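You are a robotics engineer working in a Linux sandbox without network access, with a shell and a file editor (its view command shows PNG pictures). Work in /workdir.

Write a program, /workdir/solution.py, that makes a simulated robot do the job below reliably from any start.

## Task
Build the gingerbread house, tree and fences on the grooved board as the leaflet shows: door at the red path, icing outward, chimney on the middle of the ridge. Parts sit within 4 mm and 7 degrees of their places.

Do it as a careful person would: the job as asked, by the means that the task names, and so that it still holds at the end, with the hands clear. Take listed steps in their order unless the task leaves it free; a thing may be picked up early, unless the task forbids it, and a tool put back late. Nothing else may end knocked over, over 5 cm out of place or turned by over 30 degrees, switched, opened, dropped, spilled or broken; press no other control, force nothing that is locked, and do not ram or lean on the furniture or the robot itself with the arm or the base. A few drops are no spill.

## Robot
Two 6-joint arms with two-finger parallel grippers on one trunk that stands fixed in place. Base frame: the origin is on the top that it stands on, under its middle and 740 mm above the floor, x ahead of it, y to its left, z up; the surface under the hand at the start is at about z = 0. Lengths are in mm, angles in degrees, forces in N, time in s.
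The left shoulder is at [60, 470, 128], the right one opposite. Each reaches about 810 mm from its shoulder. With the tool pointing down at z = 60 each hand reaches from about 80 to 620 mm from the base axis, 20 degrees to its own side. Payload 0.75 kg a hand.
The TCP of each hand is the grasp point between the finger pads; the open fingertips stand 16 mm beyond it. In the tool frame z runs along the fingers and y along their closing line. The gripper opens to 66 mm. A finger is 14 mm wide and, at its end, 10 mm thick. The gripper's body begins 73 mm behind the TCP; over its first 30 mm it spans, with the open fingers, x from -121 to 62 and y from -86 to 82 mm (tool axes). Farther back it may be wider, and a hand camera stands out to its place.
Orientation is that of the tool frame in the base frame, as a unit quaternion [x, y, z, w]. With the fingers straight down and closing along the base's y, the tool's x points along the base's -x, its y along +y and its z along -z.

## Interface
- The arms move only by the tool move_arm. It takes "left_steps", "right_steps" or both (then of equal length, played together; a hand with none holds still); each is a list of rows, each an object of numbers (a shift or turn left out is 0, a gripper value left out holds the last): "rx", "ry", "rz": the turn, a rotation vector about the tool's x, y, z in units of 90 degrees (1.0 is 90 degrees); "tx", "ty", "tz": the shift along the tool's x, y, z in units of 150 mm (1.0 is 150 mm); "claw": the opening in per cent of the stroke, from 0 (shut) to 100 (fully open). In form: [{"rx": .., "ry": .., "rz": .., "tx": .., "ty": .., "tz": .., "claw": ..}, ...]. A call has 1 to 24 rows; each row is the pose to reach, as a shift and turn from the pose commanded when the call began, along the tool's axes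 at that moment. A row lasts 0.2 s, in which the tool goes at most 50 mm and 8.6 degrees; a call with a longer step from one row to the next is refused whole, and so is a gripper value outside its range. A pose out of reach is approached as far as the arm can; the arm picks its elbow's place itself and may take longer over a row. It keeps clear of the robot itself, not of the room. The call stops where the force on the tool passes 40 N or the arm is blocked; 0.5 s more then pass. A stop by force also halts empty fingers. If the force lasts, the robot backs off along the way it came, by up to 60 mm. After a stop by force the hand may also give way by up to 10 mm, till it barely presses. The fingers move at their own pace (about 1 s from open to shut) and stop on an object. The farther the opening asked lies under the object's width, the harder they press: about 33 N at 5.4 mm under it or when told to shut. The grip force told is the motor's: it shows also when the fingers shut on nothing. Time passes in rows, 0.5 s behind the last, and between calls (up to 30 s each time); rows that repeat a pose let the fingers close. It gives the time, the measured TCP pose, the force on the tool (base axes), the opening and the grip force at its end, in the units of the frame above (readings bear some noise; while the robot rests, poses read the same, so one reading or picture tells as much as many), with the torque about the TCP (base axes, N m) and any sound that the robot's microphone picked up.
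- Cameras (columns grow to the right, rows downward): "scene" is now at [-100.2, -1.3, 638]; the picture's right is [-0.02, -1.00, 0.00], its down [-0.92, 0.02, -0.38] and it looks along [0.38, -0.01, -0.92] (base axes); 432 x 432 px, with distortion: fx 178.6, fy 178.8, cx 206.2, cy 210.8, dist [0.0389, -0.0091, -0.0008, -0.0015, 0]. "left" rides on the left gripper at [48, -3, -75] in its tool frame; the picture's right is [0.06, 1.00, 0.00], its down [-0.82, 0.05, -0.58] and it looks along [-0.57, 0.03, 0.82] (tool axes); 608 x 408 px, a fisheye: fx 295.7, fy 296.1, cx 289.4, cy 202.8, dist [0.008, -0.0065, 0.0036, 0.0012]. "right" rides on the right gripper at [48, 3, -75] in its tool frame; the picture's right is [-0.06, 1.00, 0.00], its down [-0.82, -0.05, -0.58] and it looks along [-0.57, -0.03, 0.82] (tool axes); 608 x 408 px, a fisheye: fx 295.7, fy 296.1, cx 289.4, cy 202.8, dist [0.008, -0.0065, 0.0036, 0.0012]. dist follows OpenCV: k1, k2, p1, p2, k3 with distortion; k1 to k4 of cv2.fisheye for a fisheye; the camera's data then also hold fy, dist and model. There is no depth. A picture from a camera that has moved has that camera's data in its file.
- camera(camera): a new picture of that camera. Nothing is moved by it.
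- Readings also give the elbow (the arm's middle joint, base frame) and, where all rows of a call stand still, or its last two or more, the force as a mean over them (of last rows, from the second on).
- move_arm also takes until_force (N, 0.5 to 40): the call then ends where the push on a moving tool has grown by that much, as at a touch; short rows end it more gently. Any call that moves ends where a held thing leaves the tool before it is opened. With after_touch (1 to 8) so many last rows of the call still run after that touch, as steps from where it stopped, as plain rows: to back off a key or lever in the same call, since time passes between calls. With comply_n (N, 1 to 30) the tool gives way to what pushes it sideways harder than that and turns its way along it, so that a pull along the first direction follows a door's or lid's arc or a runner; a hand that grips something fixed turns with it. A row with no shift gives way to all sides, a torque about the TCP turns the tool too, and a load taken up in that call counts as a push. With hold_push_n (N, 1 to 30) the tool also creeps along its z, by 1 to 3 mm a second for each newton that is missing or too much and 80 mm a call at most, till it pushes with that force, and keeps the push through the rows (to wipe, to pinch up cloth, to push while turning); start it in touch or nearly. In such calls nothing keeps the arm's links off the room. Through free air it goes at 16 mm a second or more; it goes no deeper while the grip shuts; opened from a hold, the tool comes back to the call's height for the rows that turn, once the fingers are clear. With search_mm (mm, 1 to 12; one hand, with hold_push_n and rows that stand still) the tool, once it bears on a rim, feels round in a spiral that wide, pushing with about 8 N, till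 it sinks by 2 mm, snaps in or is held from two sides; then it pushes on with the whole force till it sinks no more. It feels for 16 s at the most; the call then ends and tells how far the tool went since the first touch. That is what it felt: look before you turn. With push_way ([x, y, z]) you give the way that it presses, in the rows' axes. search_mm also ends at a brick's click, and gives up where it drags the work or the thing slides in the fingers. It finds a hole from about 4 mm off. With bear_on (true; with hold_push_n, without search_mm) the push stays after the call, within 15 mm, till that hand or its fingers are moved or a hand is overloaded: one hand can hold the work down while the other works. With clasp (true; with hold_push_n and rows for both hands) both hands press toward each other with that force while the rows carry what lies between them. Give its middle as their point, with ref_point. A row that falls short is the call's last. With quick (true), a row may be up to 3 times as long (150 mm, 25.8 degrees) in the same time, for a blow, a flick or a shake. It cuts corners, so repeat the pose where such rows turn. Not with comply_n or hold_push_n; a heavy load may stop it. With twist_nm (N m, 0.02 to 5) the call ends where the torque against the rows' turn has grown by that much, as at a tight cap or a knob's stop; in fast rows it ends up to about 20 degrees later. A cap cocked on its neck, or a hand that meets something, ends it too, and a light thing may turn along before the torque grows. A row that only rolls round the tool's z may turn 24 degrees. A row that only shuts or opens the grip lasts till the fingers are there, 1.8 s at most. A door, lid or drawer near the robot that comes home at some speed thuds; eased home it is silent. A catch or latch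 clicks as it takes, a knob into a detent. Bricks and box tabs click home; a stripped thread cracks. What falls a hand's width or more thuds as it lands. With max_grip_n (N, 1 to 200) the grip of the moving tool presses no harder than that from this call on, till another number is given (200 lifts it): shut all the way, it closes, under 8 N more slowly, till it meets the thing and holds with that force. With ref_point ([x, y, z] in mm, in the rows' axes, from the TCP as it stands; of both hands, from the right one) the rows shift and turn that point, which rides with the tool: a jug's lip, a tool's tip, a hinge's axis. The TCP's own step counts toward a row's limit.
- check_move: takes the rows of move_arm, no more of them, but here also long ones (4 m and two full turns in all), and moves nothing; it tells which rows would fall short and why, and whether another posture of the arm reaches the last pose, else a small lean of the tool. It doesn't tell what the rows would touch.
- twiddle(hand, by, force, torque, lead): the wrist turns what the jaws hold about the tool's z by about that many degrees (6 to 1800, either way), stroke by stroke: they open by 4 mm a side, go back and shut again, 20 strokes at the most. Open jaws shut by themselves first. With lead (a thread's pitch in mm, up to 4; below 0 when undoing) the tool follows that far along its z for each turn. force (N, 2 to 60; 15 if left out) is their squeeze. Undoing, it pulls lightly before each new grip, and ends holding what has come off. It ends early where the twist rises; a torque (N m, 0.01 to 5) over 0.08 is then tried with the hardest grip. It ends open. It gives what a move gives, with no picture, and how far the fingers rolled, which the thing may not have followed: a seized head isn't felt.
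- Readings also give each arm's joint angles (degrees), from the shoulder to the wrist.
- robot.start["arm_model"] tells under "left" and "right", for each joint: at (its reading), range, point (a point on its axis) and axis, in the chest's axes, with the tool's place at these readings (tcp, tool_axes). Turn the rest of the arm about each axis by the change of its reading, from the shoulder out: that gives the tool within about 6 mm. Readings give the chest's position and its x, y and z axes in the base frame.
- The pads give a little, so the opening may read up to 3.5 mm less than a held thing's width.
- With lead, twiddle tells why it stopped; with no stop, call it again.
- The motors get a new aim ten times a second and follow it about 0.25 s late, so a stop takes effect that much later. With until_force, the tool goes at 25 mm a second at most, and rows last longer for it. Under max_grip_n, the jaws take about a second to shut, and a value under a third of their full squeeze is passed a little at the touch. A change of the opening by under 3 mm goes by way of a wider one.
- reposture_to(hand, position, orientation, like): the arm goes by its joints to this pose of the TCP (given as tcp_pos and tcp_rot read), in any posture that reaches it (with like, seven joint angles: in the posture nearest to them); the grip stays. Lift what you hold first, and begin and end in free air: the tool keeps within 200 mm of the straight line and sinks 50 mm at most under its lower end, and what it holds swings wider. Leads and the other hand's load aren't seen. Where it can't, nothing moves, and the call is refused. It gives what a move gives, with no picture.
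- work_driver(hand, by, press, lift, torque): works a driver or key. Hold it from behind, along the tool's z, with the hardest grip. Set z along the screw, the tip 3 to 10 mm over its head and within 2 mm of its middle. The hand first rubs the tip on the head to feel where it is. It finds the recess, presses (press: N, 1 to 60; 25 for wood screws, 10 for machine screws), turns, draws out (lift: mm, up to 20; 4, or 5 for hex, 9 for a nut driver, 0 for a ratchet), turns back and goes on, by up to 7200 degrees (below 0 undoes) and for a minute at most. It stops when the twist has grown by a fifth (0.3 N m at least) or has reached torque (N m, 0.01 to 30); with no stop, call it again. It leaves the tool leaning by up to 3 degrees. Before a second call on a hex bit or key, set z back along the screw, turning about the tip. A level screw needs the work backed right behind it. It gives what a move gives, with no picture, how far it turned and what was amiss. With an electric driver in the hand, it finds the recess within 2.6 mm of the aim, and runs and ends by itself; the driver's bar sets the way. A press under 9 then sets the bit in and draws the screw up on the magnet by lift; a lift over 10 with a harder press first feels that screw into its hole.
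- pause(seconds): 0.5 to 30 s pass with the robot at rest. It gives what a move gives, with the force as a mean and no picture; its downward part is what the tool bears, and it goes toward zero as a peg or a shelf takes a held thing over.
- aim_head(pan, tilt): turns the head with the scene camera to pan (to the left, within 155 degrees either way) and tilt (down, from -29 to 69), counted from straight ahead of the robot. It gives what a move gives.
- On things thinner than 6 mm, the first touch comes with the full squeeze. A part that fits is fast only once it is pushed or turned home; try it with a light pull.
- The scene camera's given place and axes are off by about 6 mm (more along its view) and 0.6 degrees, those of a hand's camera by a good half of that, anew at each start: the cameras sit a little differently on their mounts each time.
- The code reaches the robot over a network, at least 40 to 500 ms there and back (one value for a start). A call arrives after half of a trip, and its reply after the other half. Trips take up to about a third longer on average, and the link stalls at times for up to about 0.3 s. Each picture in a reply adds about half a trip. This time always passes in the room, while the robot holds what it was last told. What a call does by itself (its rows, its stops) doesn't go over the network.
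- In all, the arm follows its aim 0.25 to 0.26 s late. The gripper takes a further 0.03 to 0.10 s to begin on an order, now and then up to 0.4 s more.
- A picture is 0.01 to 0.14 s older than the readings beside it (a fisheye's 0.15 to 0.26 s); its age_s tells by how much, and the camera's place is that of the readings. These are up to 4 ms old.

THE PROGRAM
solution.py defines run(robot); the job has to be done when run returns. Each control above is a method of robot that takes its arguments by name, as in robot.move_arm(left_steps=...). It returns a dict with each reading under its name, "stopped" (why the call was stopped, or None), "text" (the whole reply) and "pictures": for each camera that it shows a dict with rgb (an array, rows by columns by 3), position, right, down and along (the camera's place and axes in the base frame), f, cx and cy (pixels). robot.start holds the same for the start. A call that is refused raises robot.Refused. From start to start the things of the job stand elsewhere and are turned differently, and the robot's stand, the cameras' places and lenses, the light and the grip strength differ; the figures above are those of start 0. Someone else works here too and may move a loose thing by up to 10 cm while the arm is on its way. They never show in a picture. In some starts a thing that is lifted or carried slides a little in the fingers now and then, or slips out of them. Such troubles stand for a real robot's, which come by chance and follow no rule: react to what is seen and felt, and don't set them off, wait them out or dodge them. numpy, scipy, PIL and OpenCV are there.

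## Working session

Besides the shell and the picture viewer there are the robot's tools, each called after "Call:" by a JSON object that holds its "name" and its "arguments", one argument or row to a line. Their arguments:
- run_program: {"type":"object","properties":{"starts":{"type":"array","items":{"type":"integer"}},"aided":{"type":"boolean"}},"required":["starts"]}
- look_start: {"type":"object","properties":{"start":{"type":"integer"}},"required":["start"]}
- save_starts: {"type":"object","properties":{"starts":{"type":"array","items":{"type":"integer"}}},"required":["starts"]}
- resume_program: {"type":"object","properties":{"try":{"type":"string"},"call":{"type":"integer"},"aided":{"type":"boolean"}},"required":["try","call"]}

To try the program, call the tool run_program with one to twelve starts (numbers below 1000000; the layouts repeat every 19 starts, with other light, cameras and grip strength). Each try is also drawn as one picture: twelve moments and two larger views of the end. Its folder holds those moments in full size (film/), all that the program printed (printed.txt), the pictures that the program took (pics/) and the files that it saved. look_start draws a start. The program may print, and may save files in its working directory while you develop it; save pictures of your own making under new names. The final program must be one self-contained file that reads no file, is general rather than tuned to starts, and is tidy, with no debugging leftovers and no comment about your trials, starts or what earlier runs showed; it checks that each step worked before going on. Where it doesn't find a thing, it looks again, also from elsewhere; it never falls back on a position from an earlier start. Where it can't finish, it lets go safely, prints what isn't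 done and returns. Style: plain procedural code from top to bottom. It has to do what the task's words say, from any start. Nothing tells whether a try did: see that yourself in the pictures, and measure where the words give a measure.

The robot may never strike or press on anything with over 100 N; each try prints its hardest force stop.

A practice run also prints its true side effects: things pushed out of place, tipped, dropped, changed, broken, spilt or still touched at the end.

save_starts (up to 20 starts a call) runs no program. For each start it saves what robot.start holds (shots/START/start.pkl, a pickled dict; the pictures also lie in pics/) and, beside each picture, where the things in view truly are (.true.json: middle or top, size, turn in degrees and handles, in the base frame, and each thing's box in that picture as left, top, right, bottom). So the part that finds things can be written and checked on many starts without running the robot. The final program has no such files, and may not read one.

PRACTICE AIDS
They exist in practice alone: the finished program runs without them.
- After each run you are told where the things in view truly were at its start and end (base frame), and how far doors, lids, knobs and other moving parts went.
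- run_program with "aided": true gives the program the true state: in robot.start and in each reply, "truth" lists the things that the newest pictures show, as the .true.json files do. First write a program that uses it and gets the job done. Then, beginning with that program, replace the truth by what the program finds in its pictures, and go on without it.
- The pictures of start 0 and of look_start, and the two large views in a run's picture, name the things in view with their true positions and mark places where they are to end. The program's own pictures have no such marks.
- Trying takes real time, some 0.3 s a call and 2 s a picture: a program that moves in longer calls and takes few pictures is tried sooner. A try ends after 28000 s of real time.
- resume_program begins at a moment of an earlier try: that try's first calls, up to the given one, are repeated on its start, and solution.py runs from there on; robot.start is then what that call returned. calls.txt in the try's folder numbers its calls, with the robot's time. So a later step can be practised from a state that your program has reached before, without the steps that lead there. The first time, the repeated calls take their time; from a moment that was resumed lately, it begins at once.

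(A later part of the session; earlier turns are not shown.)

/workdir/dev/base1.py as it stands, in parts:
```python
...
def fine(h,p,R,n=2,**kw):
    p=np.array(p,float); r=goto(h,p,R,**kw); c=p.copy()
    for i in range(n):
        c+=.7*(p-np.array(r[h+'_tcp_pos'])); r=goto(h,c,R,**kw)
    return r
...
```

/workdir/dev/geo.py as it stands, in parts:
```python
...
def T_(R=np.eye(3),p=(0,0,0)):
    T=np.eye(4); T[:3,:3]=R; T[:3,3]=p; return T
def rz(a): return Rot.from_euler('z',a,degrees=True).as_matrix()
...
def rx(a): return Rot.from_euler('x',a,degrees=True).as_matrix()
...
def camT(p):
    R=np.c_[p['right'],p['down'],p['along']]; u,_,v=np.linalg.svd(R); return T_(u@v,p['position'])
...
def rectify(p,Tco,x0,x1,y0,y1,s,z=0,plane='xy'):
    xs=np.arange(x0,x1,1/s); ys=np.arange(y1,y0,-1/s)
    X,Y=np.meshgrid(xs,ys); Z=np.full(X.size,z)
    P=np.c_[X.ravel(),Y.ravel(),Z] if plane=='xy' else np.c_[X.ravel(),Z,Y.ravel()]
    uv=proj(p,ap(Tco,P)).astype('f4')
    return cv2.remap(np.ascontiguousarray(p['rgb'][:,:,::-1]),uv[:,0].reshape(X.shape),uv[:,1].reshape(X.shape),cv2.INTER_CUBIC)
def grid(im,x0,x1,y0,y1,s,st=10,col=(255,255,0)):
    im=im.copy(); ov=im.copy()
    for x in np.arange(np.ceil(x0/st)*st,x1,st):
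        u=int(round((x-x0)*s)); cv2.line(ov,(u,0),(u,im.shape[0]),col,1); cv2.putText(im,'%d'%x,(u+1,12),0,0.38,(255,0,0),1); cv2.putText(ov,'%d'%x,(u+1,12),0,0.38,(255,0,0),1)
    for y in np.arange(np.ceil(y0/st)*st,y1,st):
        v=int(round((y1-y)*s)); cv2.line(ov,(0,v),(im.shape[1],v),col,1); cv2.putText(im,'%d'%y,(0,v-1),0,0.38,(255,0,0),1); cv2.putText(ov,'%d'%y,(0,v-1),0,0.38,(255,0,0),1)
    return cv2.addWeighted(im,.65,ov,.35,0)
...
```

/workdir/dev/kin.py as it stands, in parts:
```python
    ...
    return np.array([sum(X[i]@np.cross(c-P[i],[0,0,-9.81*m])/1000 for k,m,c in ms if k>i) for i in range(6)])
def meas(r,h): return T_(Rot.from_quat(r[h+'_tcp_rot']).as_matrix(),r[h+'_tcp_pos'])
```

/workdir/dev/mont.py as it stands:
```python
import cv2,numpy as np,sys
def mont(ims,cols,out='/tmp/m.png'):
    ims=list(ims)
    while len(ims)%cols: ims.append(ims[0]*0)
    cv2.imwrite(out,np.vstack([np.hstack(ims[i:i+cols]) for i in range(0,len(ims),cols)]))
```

```bash
mkdir -p /workdir/src; cd /workdir; cat > src/a_math.py <<'EOF'
"""Builds the gingerbread house, the tree and the fences on the grooved board.

Every thing is a small prism model whose pose is fitted to the edges in the hand cameras' pictures. The board
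also serves to calibrate the soft arms. One hand carries a part while the other watches it go in.
Lengths are in mm, angles in degrees; poses are 4 x 4 matrices.
"""
import itertools

import cv2
import numpy as np
from scipy.ndimage import map_coordinates
from scipy.spatial.transform import Rotation

# ---------------------------------------------------------------- poses and cameras


def pose(p=(0, 0, 0), R=np.eye(3)):
    T = np.eye(4)
    T[:3, :3], T[:3, 3] = R, p
    return T


def twist(v):
    """The pose of a shift v[:3] and a rotation vector v[3:]."""
    return pose(v[:3], cv2.Rodrigues(np.radians(np.array(v[3:], float)))[0])


def untwist(T):
    return np.r_[T[:3, 3], Rotation.from_matrix(T[:3, :3]).as_rotvec(degrees=True)]


def shift(x=0.0, y=0.0, z=0.0):
    return pose((x, y, z))


def turn(x=0.0, y=0.0, z=0.0):
    return twist((0, 0, 0, x, y, z))


def inv(T):
    return pose(-T[:3, :3].T @ T[:3, 3], T[:3, :3].T)


def apply(T, points):
    return np.asarray(points, float) @ T[:3, :3].T + T[:3, 3]


def unit(v):
    return v / (np.linalg.norm(v, axis=-1, keepdims=True) + 1e-12)


def gap(A, B):
    """Distance and angle between two poses."""
    v = untwist(inv(A) @ B)
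    return np.linalg.norm(v[:3]), np.linalg.norm(v[3:])


def heading(T):
    return np.degrees(np.arctan2(T[1, 0], T[0, 0]))


def frame(p, columns):
    u, _, v = np.linalg.svd(np.array(columns, float).T)
    return pose(p, u @ v)


def camera_pose(pic):
    return frame(pic["position"], (pic["right"], pic["down"], pic["along"]))


def project(pic, X):
    """Pixels of points given in the camera's frame."""
    k = pic["dist"]
    if pic["model"] == "fisheye":
        r = np.hypot(X[..., 0], X[..., 1]) + 1e-9
        t = np.minimum(np.arctan2(r, X[..., 2]), 1.5)
        s = t * (1 + t ** 2 * (k[0] + t ** 2 * (k[1] + t ** 2 * (k[2] + t ** 2 * k[3])))) / r
        x, y = X[..., 0] * s, X[..., 1] * s
    else:
        x0, y0 = (np.clip(X[..., i] / np.maximum(X[..., 2], 1), -1.6, 1.6) for i in (0, 1))
        r2 = x0 ** 2 + y0 ** 2
        s = 1 + r2 * (k[0] + r2 * (k[1] + r2 * k[4]))
        x = x0 * s + 2 * k[2] * x0 * y0 + k[3] * (r2 + 2 * x0 ** 2)
        y = y0 * s + 2 * k[3] * x0 * y0 + k[2] * (r2 + 2 * y0 ** 2)
    return np.stack([pic["f"] * x + pic["cx"], pic["fy"] * y + pic["cy"]], -1)


def pixel_rays(pic, uv):
    """Unit rays, in the camera's frame, through pixels of a hand camera."""
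    x, y, k = (uv[..., 0] - pic["cx"]) / pic["f"], (uv[..., 1] - pic["cy"]) / pic["fy"], pic["dist"]
    t = d = np.hypot(x, y) + 1e-9
    for _ in range(4):
        t = d / (1 + t ** 2 * (k[0] + t ** 2 * (k[1] + t ** 2 * (k[2] + t ** 2 * k[3]))))
    return np.stack([np.sin(t) * x / d, np.sin(t) * y / d, np.cos(t)], -1)


EOF
cat > src/b_models.py <<'EOF'
# ---------------------------------------------------------------- models
# A plate's frame has its origin in the middle of the lower edge, z up and the icing toward -y.

THICK = 7.0
UPRIGHT = turn(x=90)
GROOVES = ((-40, -20, 72.7), (-40, 70, 72.7), (-100, -76, 25.7), (20, -76, 25.7), (92, 35, 12.7))
GROOVE_HALF, CHAMFER = 3.85, 2.0
SLOPE = 50.0
HALF_OUTLINES = {
    "gable": [(70.5, 0), (72, 1.5), (72, 69), (68, 72), (59.5, 65.5), (45.5, 82), (45.5, 42), (37.5, 42),
              (37.5, 83.5), (36, 85), (36, 94), (0, 137)],
    "wall": [(38.5, 0), (41, 2.5), (41, 28), (49, 28), (49, 2.5), (51.5, 0), (62.5, 0), (62.5, 56)],
    "roof": [(62, 0), (62, 93)],
    "fence": [(23.5, 0), (25, 1.5), (25, 14), (34, 14), (34, 42), (27, 49), (20, 42), (20, 36), (16, 36), (16, 42),
              (9, 49), (2, 42), (2, 36)],
    "lower": [(10.5, 0), (12, 1.5), (12, 22), (32, 22), (18, 46), (26, 46), (13, 70), (6.5, 70), (4, 67.5), (4, 45)],
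    "upper": [(4, 31), (4, 2.5), (6.5, 0), (12, 0), (12, 8), (32, 8), (18, 32), (26, 32), (13, 56), (17.5, 56),
              (0, 86)],
    "chimney": [(0, 20), (17, 0), (18, 0), (18, 49)],
}
DOOR = [(-13, 18), (13, 18)] + [(13 * np.cos(a), 45 + 13 * np.sin(a)) for a in np.linspace(0, np.pi, 9)]
WINDOW = [(11 * np.cos(a), 50 + 11 * np.sin(a)) for a in np.linspace(0, 2 * np.pi, 12, endpoint=False)]
KNOB_AT, KNOB_RADIUS, KNOB_HEIGHT = 46.5, 9.0, 18.0


def mirrored(half):
    return list(half) + [(-x, z) for x, z in half[::-1] if x]


def rectangle(x0, x1, y0, y1):
    return [(x0, y0), (x1, y0), (x1, y1), (x0, y1)]


def prism(outline, z0, z1, colour, at=np.eye(4), hole=None, tracked=True):
    """An anticlockwise outline in the x-y plane of the frame `at`, drawn out from z0 to z1."""
    loops = [np.array(outline, float)] + ([np.array(hole, float)[::-1]] if hole else [])
    a, b = np.vstack(loops), np.vstack([np.roll(loop, -1, 0) for loop in loops])
    return dict(loops=loops, a=a, b=b, low=np.r_[a.min(0), z0], high=np.r_[a.max(0), z1], at=at, colour=colour,
                tracked=tracked)


def edge_samples(a, b, face, side, kind, spacing):
    """Rows of point, direction, the normals of the two faces that meet there, and the kind of edge."""
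    a, b = np.array(a, float), np.array(b, float)
    length = np.linalg.norm(b - a)
    if length < 3.5:
        return []
    count = max(1, int((length - 2) / spacing))
    places = 1 + (np.arange(count) + 0.5) * (length - 2) / count
    return [np.r_[a + (b - a) * s / length, (b - a) / length, face, side, KINDS.index(kind)] for s in places]


KINDS = ("ginger", "green", "wood", "red", "white", "groove", "chamfer")


def prism_edges(pr, spacing):
    rows, z0, z1 = [], pr["low"][2], pr["high"][2]
    for loop in pr["loops"]:
        ways = unit(np.roll(loop, -1, 0) - loop)
        normals = np.c_[ways[:, 1], -ways[:, 0], np.zeros(len(loop))]
        for i, (a, b) in enumerate(zip(loop, np.roll(loop, -1, 0))):
            rows += edge_samples((*a, z1), (*b, z1), (0, 0, 1), normals[i], pr["colour"], spacing)
            rows += edge_samples((*a, z0), (*b, z0), (0, 0, -1), normals[i], pr["colour"], spacing)
            if np.cross(normals[i - 1], normals[i])[2] > 0:
                rows += edge_samples((*a, z0), (*a, z1), normals[i - 1], normals[i], pr["colour"], spacing)
    rows = np.array(rows)
    rows[:, :3] = apply(pr["at"], rows[:, :3])
    for i in (3, 6, 9):
        rows[:, i:i + 3] = rows[:, i:i + 3] @ pr["at"][:3, :3].T
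    return rows


def inside_outline(pr, xy):
    a, b, x, y = pr["a"], pr["b"], xy[:, :1], xy[:, 1:2]
    spans = (a[:, 1] > y) != (b[:, 1] > y)
    cut = a[:, 0] + (y - a[:, 1]) * (b[:, 0] - a[:, 0]) / (b[:, 1] - a[:, 1] + 1e-12)
    return (spans & (x < cut)).sum(1) % 2 == 1


def model(prisms, spacing=2.5, marks=()):
    edges = [prism_edges(pr, spacing) for pr in prisms if pr["tracked"]] + ([np.array(marks)] if marks else [])
    return dict(prisms=prisms, edges=np.vstack(edges))


def plate(name, colour="ginger", hole=None, extra=()):
    slab = prism(mirrored(HALF_OUTLINES[name]), -THICK / 2, THICK / 2, colour, UPRIGHT, hole)
    return model([slab, *extra])


def board_model():
    marks, up = [], np.array([0, 0, 1.0])

    def ring(corners, z, kind):
        for a, b in zip(corners, corners[1:] + corners[:1]):
            out = unit(np.array([b[1] - a[1], a[0] - b[0], 0.0]))
            sloped = unit(up - out)
            face, side = {"red": (up, out), "chamfer": (up, sloped), "groove": (sloped, -out)}[kind]
            marks.extend(edge_samples((*a, z), (*b, z), face, side, kind, 4))

    ring(rectangle(-55, -25, -99, -27), 0.2, "red")
    for x, y, half in GROOVES:
        ring(rectangle(x - half, x + half, y - GROOVE_HALF, y + GROOVE_HALF), -CHAMFER, "groove")
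        w, h = half + CHAMFER, GROOVE_HALF + CHAMFER
        ring(rectangle(x - w, x + w, y - h, y + h), 0, "chamfer")
    return model([prism(rectangle(-140, 140, -100, 100), -20, 0, "white")], 4, marks)


def make_models():
    ring = [(KNOB_RADIUS * np.cos(a), KNOB_AT + KNOB_RADIUS * np.sin(a)) for a in np.arange(12) * np.pi / 6]
    knob = prism(ring, THICK / 2, THICK / 2 + KNOB_HEIGHT, "red", UPRIGHT, tracked=False)
    stack = prism(mirrored(HALF_OUTLINES["chimney"]), -10.5, 10.5, "ginger", UPRIGHT)
    cap = prism(rectangle(-19.5, 19.5, -12, 12), 49, 53, "white", tracked=False)
    return {
        "board": board_model(),
        "wall rack": model([prism(rectangle(-85, 85, -105, 105), -18, 0, "wood")], 4),
        "roof rack": model([prism(rectangle(-100, 100, -105, 105), -18, 0, "wood")], 4),
        "door gable": plate("gable", hole=DOOR), "window gable": plate("gable", hole=WINDOW),
        "wall": plate("wall"), "roof": plate("roof", extra=[knob]), "fence": plate("fence"),
        "lower tree": plate("lower", "green"), "upper tree": plate("upper", "green"),
        "chimney": model([stack, cap], 2),
    }


MODELS = make_models()


def cast(pr, T, eye, rays):
    """How far each ray from `eye` goes to a prism of a thing at T (inf where it misses)."""
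    back = inv(T @ pr["at"])
    o, d = apply(back, eye), rays @ back[:3, :3].T + 1e-9
    t0, t1 = (pr["low"] - o) / d, (pr["high"] - o) / d
    near, far = np.minimum(t0, t1), np.maximum(t0, t1)
    result = np.full(len(rays), np.inf)
    m = np.flatnonzero(np.maximum(near.max(1), 0) < far.min(1))
    if len(m):
        d, enter, leave = d[m], near[m, 2], far[m, 2]
        on_cap = inside_outline(pr, o[:2] + d[:, :2] * enter[:, None]) & (enter > 0)
        e, w = pr["b"] - pr["a"], pr["a"] - o[:2]
        det = d[:, :1] * e[:, 1] - d[:, 1:2] * e[:, 0] + 1e-12
        t = (w[:, 0] * e[:, 1] - w[:, 1] * e[:, 0]) / det
        s = (w[:, 0] * d[:, 1:2] - w[:, 1] * d[:, :1]) / det
        t[(s < 0) | (s > 1) | (t < np.maximum(enter, 0)[:, None]) | (t > leave[:, None])] = np.inf
        result[m] = np.where(on_cap, enter, t.min(1))
    return result


def first_hits(things, eye, rays):
    """Depth and colour index of what each ray meets first, among (model, pose) pairs."""
    depth, colour = np.full(len(rays), np.inf), np.full(len(rays), -1)
    for shape, T in things:
        for pr in shape["prisms"]:
            t = cast(pr, T, eye, rays)
            colour[t < depth] = KINDS.index(pr["colour"])
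            depth = np.minimum(depth, t)
    return depth, colour


EOF
cat > /tmp/a.py <<'EOF'
import sys; sys.path.insert(0,'/workdir/dev')
from kin import *
from mont import mont
L=pickle.load(open('runs/005_start0/log.pkl','rb'))
L4=pickle.load(open('runs/004_start0/log.pkl','rb'))
def rect(l,T,x0,x1,z0,z1,s,z=0):
    o=l[1]; h='left' if o=='right' else 'right'; p=l[2]['pictures'][o]
    T=inv(camT(p))@meas(l[3],h)@T
    im=rectify(p,T,x0,x1,z0,z1,s,z=z,plane='xz')
    im=(255*(im/255.)**.5).astype('u1')
    return grid(im,x0,x1,z0,z1,s)
mont([rect(L[14],T_(rx(180)),-130,90,-30,170,3.6),rect(L4[16],T_(rx(180)@rz(90)),-110,110,-30,170,3.6)],2)
print(L4[16][3]['left_gripper_width'])
EOF
python3 /tmp/a.py
```

```text
66.1
```

View /tmp/m.png

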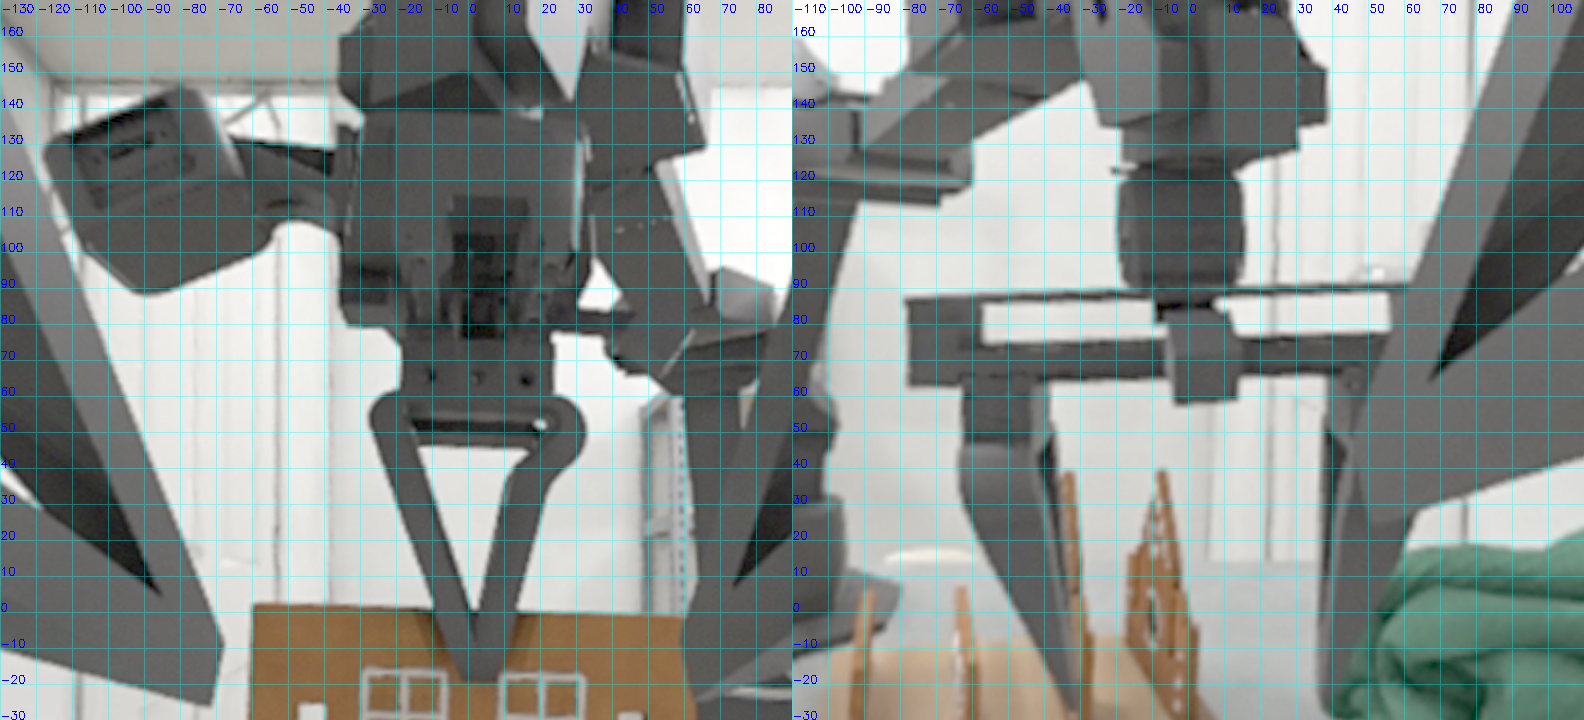

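```bash
cd /workdir
cat >> src/b_models.py <<'EOF'
def finger_boxes(opening):
    """Both fingers as stacks of eight-cornered slices, in the tool's frame."""
    zs = np.array([16.5, 8, 0, -10, -20, -30, -40, -50, -62, -73])
    wide = np.interp(-zs, (-16, 0, 20, 40, 50, 62, 73), (6, 11, 16.5, 24, 28, 27, 20))
    thick = np.interp(-zs, (-16, 0, 25, 45, 73), (5, 12, 22, 27, 27))
    return [np.array([(sx * wide[k], side * (opening / 2 + out * thick[k]), zs[k])
                      for k in (i, i + 1) for sx in (-1, 1) for out in (0, 1)])
            for side in (-1, 1) for i in range(len(zs) - 1)]


BODY_BOXES = [np.array(list(itertools.product(*spans)), float) for spans in (
    ((-22, 22), (-86, 86), (-73, -103)), ((-36, 34), (-38, 38), (-78, -215)),
    ((-121, -36), (-23, 23), (-87, -147)), ((34, 62), (-12, 12), (-61, -90)))]


EOF
cat > src/c_vision.py <<'EOF'
# ---------------------------------------------------------------- fitting models to pictures


def ramp(x, low, high):
    return np.clip((x - low) / (high - low), 0, 1)


def colour_ratios(rgb):
    logs = np.log(cv2.GaussianBlur(rgb, (0, 0), 0.6) + 6)
    return logs[..., 0] - logs[..., 1], logs[..., 1] - logs[..., 2]


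def colour_cast(pic):
    """The tint of a camera, taken from the bright and nearly grey pixels."""
    rgb = pic["rgb"].astype(np.float32)
    a, b = colour_ratios(rgb)
    grey = (rgb.mean(2) > np.percentile(rgb.mean(2), 75)) & (abs(a) < 0.25) & (abs(b) < 0.25)
    return np.median(a[grey]), np.median(b[grey])


def make_view(pic, tint):
    """A picture with, for each colour of the models, a map of how well each pixel fits it."""
    rgb = pic["rgb"].astype(np.float32)
    a, b = colour_ratios(rgb)
    a, b = a - tint[0], b - tint[1]
    value = rgb.mean(2)
    warm, off = 0.64 * a + 0.77 * b, 0.77 * a - 0.64 * b
    brown = ramp(-abs(off + 0.03), -0.28, -0.18) * ramp(value, 14, 22)
    grey = ramp(-np.hypot(a, b), -0.26, -0.16)
    maps = dict(ginger=brown * ramp(warm, 0.55, 0.67), wood=brown * ramp(warm, 0.24, 0.38) * ramp(-warm, -0.67, -0.55),
                green=ramp(-a, 0.25, 0.42) * ramp(b + 0.45 * a, 0.07, 0.16) * ramp(value, 14, 22),
                red=ramp(off, 0.28, 0.45) * ramp(a, 0.4, 0.55), grey=grey, light=np.log(value + 6))
    return dict(pic=pic, rgb=rgb, maps=maps, hidden=np.zeros(value.shape, np.uint8))


def hide_boxes(view, boxes, to_camera, margin):
    """Marks what parts of a hand cover in the picture."""
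    mask = np.zeros_like(view["hidden"])
    for box in boxes:
        X = apply(to_camera, ((box[:, None] + box[None]) / 2).reshape(-1, 3))
        if X[:, 2].max() > 0:
            cv2.fillConvexPoly(mask, cv2.convexHull(project(view["pic"], X[X[:, 2] > 0]).round().astype(np.int32)), 1)
    view["hidden"] |= cv2.dilate(mask, cv2.getStructuringElement(cv2.MORPH_ELLIPSE, (2 * margin + 1,) * 2))


def in_sight(view, uv, border=6):
    rows, columns = view["hidden"].shape
    u, v = uv[..., 0].round().astype(int), uv[..., 1].round().astype(int)
    within = (u >= border) & (u < columns - border) & (v >= border) & (v < rows - border)
    return within & (view["hidden"][v.clip(0, rows - 1), u.clip(0, columns - 1)] == 0)


def lookup(image, uv):
    return cv2.remap(image, uv[..., 0].astype(np.float32), uv[..., 1].astype(np.float32), cv2.INTER_LINEAR,
                     borderMode=cv2.BORDER_REPLICATE)


def visible_edges(view, camera, shape, T, things):
    """The edge samples of one thing that should show in a view, with their pixels and outward normals."""
    pic, edges, to_camera = view["pic"], shape["edges"], inv(camera) @ T
    sight = unit(inv(to_camera)[:3, 3] - edges[:, :3])
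    face, side, kind = (sight * edges[:, 6:9]).sum(1), (sight * edges[:, 9:12]).sum(1), edges[:, 12].astype(int)
    flat = kind >= KINDS.index("red")
    top_rim = (kind == KINDS.index("white")) & (edges[:, 8] > 0.9) & ((side < 0) | (side > 0.2))
    marks = flat & (kind != KINDS.index("white"))
    chosen = np.where(flat, (face > 0.15) & (top_rim | marks), face * side < 0)
    edges, kind, flat = edges[chosen], kind[chosen], flat[chosen]
    X = apply(to_camera, edges[:, :3])
    uv = project(pic, X)
    way = project(pic, apply(to_camera, edges[:, :3] + edges[:, 3:6])) - uv
    normal = unit(way[:, ::-1] * (1, -1))
    outward = edges[:, 9:12] + edges[:, 6:9] * ~flat[:, None]
    outward[flat, 2] = 0
    normal *= np.sign(((project(pic, apply(to_camera, edges[:, :3] + 0.2 * outward)) - uv) * normal).sum(1))[:, None]
    ok = (X[:, 2] > 10) & in_sight(view, uv) & (np.linalg.norm(way, axis=1) * np.linalg.norm(X, axis=1) > 90)
    edges, kind, flat, X, uv, normal = (v[ok] for v in (edges, kind, flat, X, uv, normal))
    probes = np.vstack([pixel_rays(pic, uv + normal * s) for s in (-2.5, -0.7, 1, 3.5)]) @ camera[:3, :3].T
    depth, colour = (v.reshape(4, -1) for v in first_hits(things, camera[:3, 3], probes))
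    distance = np.linalg.norm(X, axis=1)
    bare = (colour[:2] == KINDS.index("white")).all(0) & np.isin(colour[2:], (-1, KINDS.index("white"))).all(0)
    alone = (colour[:2] == kind).all(0) & (colour[2:] != kind).all(0) & (depth[1:] > distance - 6).all(0)
    ok = np.where(flat, bare | ((kind == KINDS.index("white")) & (colour[:2] == kind).all(0)
                                & (depth[2:] > distance).all(0)), alone)
    return dict(P=edges[ok, :3], kind=kind[ok], uv=uv[ok], normal=normal[ok])


def find_edges(view, seen, reach):
    """Searches along each sample's normal; gives the offsets in pixels, NaN where no such edge is near."""
    steps = np.arange(-reach - 3, reach + 3.1, 0.5)
    uv = seen["uv"][:, None] + seen["normal"][:, None] * steps[:, None]
    maps, kind = view["maps"], seen["kind"]
    score = np.zeros((len(uv), len(steps) - 12))
    for k in np.unique(kind):
        m, name = kind == k, KINDS[k]
        if name in maps:
            fit = lookup(maps[name], uv[m])
            score[m] = (fit[:, 1:-11] + fit[:, 4:-8] - fit[:, 8:-4] - fit[:, 11:-1]) / 2
        else:
            light, grey = lookup(maps["light"], uv[m]), lookup(maps["grey"], uv[m])
            drop = light[:, 4:-8] - light[:, 8:-4]
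            if name == "white":
                score[m] = np.minimum(drop, 0.5) * 5 * grey[:, 1:-11] * ramp(light[:, 2:-10], 4.3, 4.6)
            elif name == "groove" or reach < 2:
                score[m] = -drop * 3 * grey[:, 1:-11] * grey[:, 11:-1]
    clear = in_sight(view, uv, 2)
    score *= clear[:, 1:-11] & clear[:, 11:-1]
    best = (score * (1 - 0.4 * (steps[6:-6] / reach) ** 2)).argmax(1)
    found = score[np.arange(len(uv)), best] > 0.45
    fine = np.arange(-2.5, 2.6, 0.25)
    uv = seen["uv"][:, None] + seen["normal"][:, None] * (steps[best + 6][:, None] + fine)[..., None]
    colours = np.stack([map_coordinates(view["rgb"][..., c], [uv[..., 1], uv[..., 0]], order=1) for c in range(3)], -1)
    contrast = colours[:, 0] - colours[:, -1]
    profile = (colours * unit(contrast)[:, None]).sum(2)
    slope = profile[:, :-4] - profile[:, 4:]
    weight = np.maximum(slope - 0.6 * slope.max(1, keepdims=True), 0)
    offset = steps[best + 6] + (weight * fine[2:-2]).sum(1) / (weight.sum(1) + 1e-9)
    found &= (np.linalg.norm(contrast, axis=1) > 10) & (abs(offset) < reach + 0.3)
    return np.where(found, offset, np.nan)


def node(T, sigma=None, parent=None, shape=None):
    """A pose relative to its parent; sigma tells how far it may be off along and about its own axes."""
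    return dict(T=T.copy(), prior=T.copy(), sigma=sigma, parent=parent, shape=shape)


def placed_at(nodes, name):
    n = nodes[name]
    return n["T"] if n["parent"] is None else placed_at(nodes, n["parent"]) @ n["T"]


def lineage(nodes, name):
    return [] if name is None else [name] + lineage(nodes, nodes[name]["parent"])


def edge_rows(nodes, free, view, camera, name, seen, target):
    """Residuals of matched edge samples and their derivatives by the free poses."""
    C, W = placed_at(nodes, camera), apply(placed_at(nodes, name), seen["P"])
    X = apply(inv(C), W)
    uv = project(view["pic"], X)
    grad = np.stack([((project(view["pic"], X + 0.05 * e) - uv) * seen["normal"]).sum(1) for e in np.eye(3)], 1)
    grad = grad @ C[:3, :3].T / 0.05
    J = np.zeros((len(W), 6 * len(free)))
    for sign, start in ((1, name), (-1, camera)):
        for link in set(lineage(nodes, start)) & set(free):
            T, i = placed_at(nodes, link), 6 * free.index(link)
            J[:, i:i + 6] += sign * np.c_[grad @ T[:3, :3], np.radians(np.cross(W - T[:3, 3], grad) @ T[:3, :3])]
    return ((target - uv) * seen["normal"]).sum(1), J


def fit(nodes, views, tracked, reaches=(8, 4, 2, 1.5)):
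    """Moves the free nodes till the tracked things' edges lie on those in the views ({camera node: view}).

    Each node is then told how many of its samples should show, how many do, and how well its pose is known.
    """
    free = [name for name, n in nodes.items() if n["sigma"] is not None]
    stiffness = np.concatenate([1 / np.array(nodes[name]["sigma"], float) ** 2 for name in free])
    for reach in reaches:
        things = [(n["shape"], placed_at(nodes, name)) for name, n in nodes.items() if n["shape"]]
        matches = []
        for name in tracked:
            nodes[name].update(shown=0, matched=0)
            for camera, view in views.items():
                seen = visible_edges(view, placed_at(nodes, camera), nodes[name]["shape"], placed_at(nodes, name), things)
                if len(seen["P"]):
                    offset = find_edges(view, seen, reach)
                    nodes[name]["shown"] += (seen["kind"] != KINDS.index("chamfer")).sum()
                    seen = {key: value[np.isfinite(offset)] for key, value in seen.items()}
                    target = seen["uv"] + seen["normal"] * offset[np.isfinite(offset), None]
                    matches.append((view, camera, name, seen, target))
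        for scale in np.geomspace(reach, max(0.5, reach / 5), 4):
            data = np.zeros((len(stiffness),) * 2)
            pull = -stiffness * np.concatenate([untwist(inv(nodes[name]["prior"]) @ nodes[name]["T"]) for name in free])
            for match in matches:
                r, J = edge_rows(nodes, free, *match)
                weight = 1 / (1 + (r / scale) ** 2) ** 2 / max(1, scale) ** 2
                data += (J * weight[:, None]).T @ J
                pull += J.T @ (weight * r)
            covariance = np.linalg.inv(data + np.diag(stiffness))
            for name, step in zip(free, (covariance @ pull).reshape(-1, 6)):
                nodes[name]["T"] = nodes[name]["T"] @ twist(step)
    for match in matches:
        good = (abs(edge_rows(nodes, free, *match)[0]) < 1) & (match[3]["kind"] != KINDS.index("chamfer"))
        nodes[match[2]]["matched"] += good.sum()
    for i, name in enumerate(free):
        block = slice(6 * i, 6 * i + 6)
        nodes[name].update(spread=np.sqrt(np.diag(covariance)[block]), information=data[block, block])


def support(n):
    """The share of a fitted thing's edge samples that were found in the pictures."""
    return n["matched"] / max(n["shown"], 15)


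EOF
cat > dev/lib.py <<'EOF'
import glob,pickle,json,sys,time
for _f in sorted(glob.glob('/workdir/src/*.py')): exec(compile(open(_f).read(),_f,'exec'))
sys.path.insert(0,'/workdir/dev')
from mont import mont
np.set_printoptions(suppress=True,linewidth=220,precision=2)
def loadpic(f):
    p=json.load(open(f.replace('.png','.json'))); p['rgb']=cv2.imread(f)[:,:,::-1].copy(); return p
def overlay(nodes,cam,view,tracked,s=2,reach=1.5,allpts=False):
    im=cv2.resize(np.ascontiguousarray(view['pic']['rgb'][:,:,::-1]),None,fx=s,fy=s,interpolation=cv2.INTER_CUBIC)
    im=(255*(im/255.)**.75).astype('u1')
    cs,_=cv2.findContours(cv2.resize(view['hidden'],None,fx=s,fy=s,interpolation=0),cv2.RETR_LIST,cv2.CHAIN_APPROX_NONE); cv2.drawContours(im,cs,-1,(255,128,0),1)
    things=[(n['shape'],placed_at(nodes,k)) for k,n in nodes.items() if n['shape']]
    for k in tracked:
        if allpts:
            for u in project(view['pic'],apply(inv(placed_at(nodes,cam))@placed_at(nodes,k),nodes[k]['shape']['edges'][:,:3])):
                cv2.circle(im,tuple(((u+.5)*s-.5).round().astype(int)),0,(255,255,0),-1)
        se=visible_edges(view,placed_at(nodes,cam),nodes[k]['shape'],placed_at(nodes,k),things)
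        if not len(se['P']): continue
        o=find_edges(view,se,reach)
        for u,oo in zip(se['uv'],o):
            cv2.circle(im,tuple(((u+.5)*s-.5).round().astype(int)),1,(0,0,255) if np.isnan(oo) else (0,255,0) if abs(oo)<.5 else (0,255,255),-1)
    return np.ascontiguousarray(im[::-1,::-1])
def tcp(r,h): return pose(r[h+'_tcp_pos'],Rotation.from_quat(r[h+'_tcp_rot']).as_matrix())
EOF
cat > /tmp/a.py <<'EOF'
exec(open('/workdir/dev/lib.py').read())
L=pickle.load(open('runs/004_start0/log.pkl','rb'))
ims=[]
for i,l in enumerate(L[:16]):
    h=l[1]; p=l[2]['pictures'][h]; t=time.time()
    v=make_view(p,colour_cast(p)); hide_boxes(v,finger_boxes(66),inv(camera_pose(p))@tcp(l[3],h),6)
    N={'board':node(shift(268,-4,20)@turn(z=-92),shape=MODELS['board']),'cam':node(camera_pose(p),(10,10,10,4,4,4))}
    fit(N,{'cam':v},['board'],(24,16,8,4,2,1.5,1.5))
    print(h,untwist(inv(N['cam']['prior'])@N['cam']['T']),N['board']['shown'],N['board']['matched'],N['cam']['spread'],'%.2fs'%(time.time()-t))
    ims.append(overlay(N,'cam',v,['board'],s=1.5))
mont([ims[i] for i in (1,5,11,15)],2)
EOF
python3 /tmp/a.py
```

```text
left [-3.12 -1.42  3.2  -1.15  0.28 -0.04] 378 197 [0.88 1.31 0.24 0.26 0.16 0.09] 0.18s
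left [-1.77 -1.38  1.21 -1.3  -0.17  0.57] 372 202 [0.61 0.59 0.17 0.13 0.13 0.08] 0.14s
left [-2.26  1.48  1.71 -0.96  0.4   0.9 ] 372 202 [1.03 0.91 0.23 0.18 0.21 0.14] 0.13s
left [-0.12  4.25  1.52  0.13  0.63  1.15] 395 198 [1.04 0.55 0.19 0.1  0.2  0.1 ] 0.13s
left [-0.99 -2.05  0.23 -1.12 -0.69  0.24] 356 195 [1.16 0.75 0.2  0.14 0.22 0.14] 0.12s
left [-1.59 -1.56  1.85 -1.27 -0.06  0.96] 322 186 [0.26 0.33 0.14 0.1  0.08 0.06] 0.12s
left [-2.88 -2.17  2.43 -1.19  0.13  0.34] 269 134 [0.38 0.62 0.25 0.16 0.09 0.11] 0.11s
left [-2.99 -1.53  1.7  -1.19  0.21  0.36] 252 120 [0.37 0.6  0.26 0.16 0.1  0.14] 0.11s
right [-5.67  7.03 -5.59  1.86  0.33 -2.14] 376 191 [0.95 1.58 0.24 0.3  0.18 0.08] 0.13s
right [-3.83  4.77 -4.17  1.89 -0.03 -1.55] 365 198 [0.65 0.69 0.19 0.15 0.14 0.07] 0.12s
right [-5.63  1.55 -5.31  1.99  1.09 -0.72] 346 175 [1.13 0.93 0.23 0.17 0.22 0.14] 0.12s
right [-4.17 -3.81 -5.9   0.61  2.2   0.1 ] 423 223 [1.04 0.58 0.19 0.11 0.2  0.09] 0.13s
right [-0.8   5.83 -1.87  1.19 -0.88 -2.07] 388 206 [1.09 1.11 0.28 0.21 0.22 0.14] 0.13s
right [-4.22  5.71 -5.68  1.94 -0.22 -1.43] 318 182 [0.32 0.41 0.17 0.11 0.09 0.06] 0.12s
right [ 2.79  9.33 -3.37  3.24 -1.77 -0.52] 223 78 [0.81 0.84 0.4  0.25 0.2  0.14] 0.11s
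right [-4.97 -4.49 -5.19  0.8   2.34 -0.33] 250 123 [0.83 0.47 0.2  0.09 0.25 0.11] 0.11s
```

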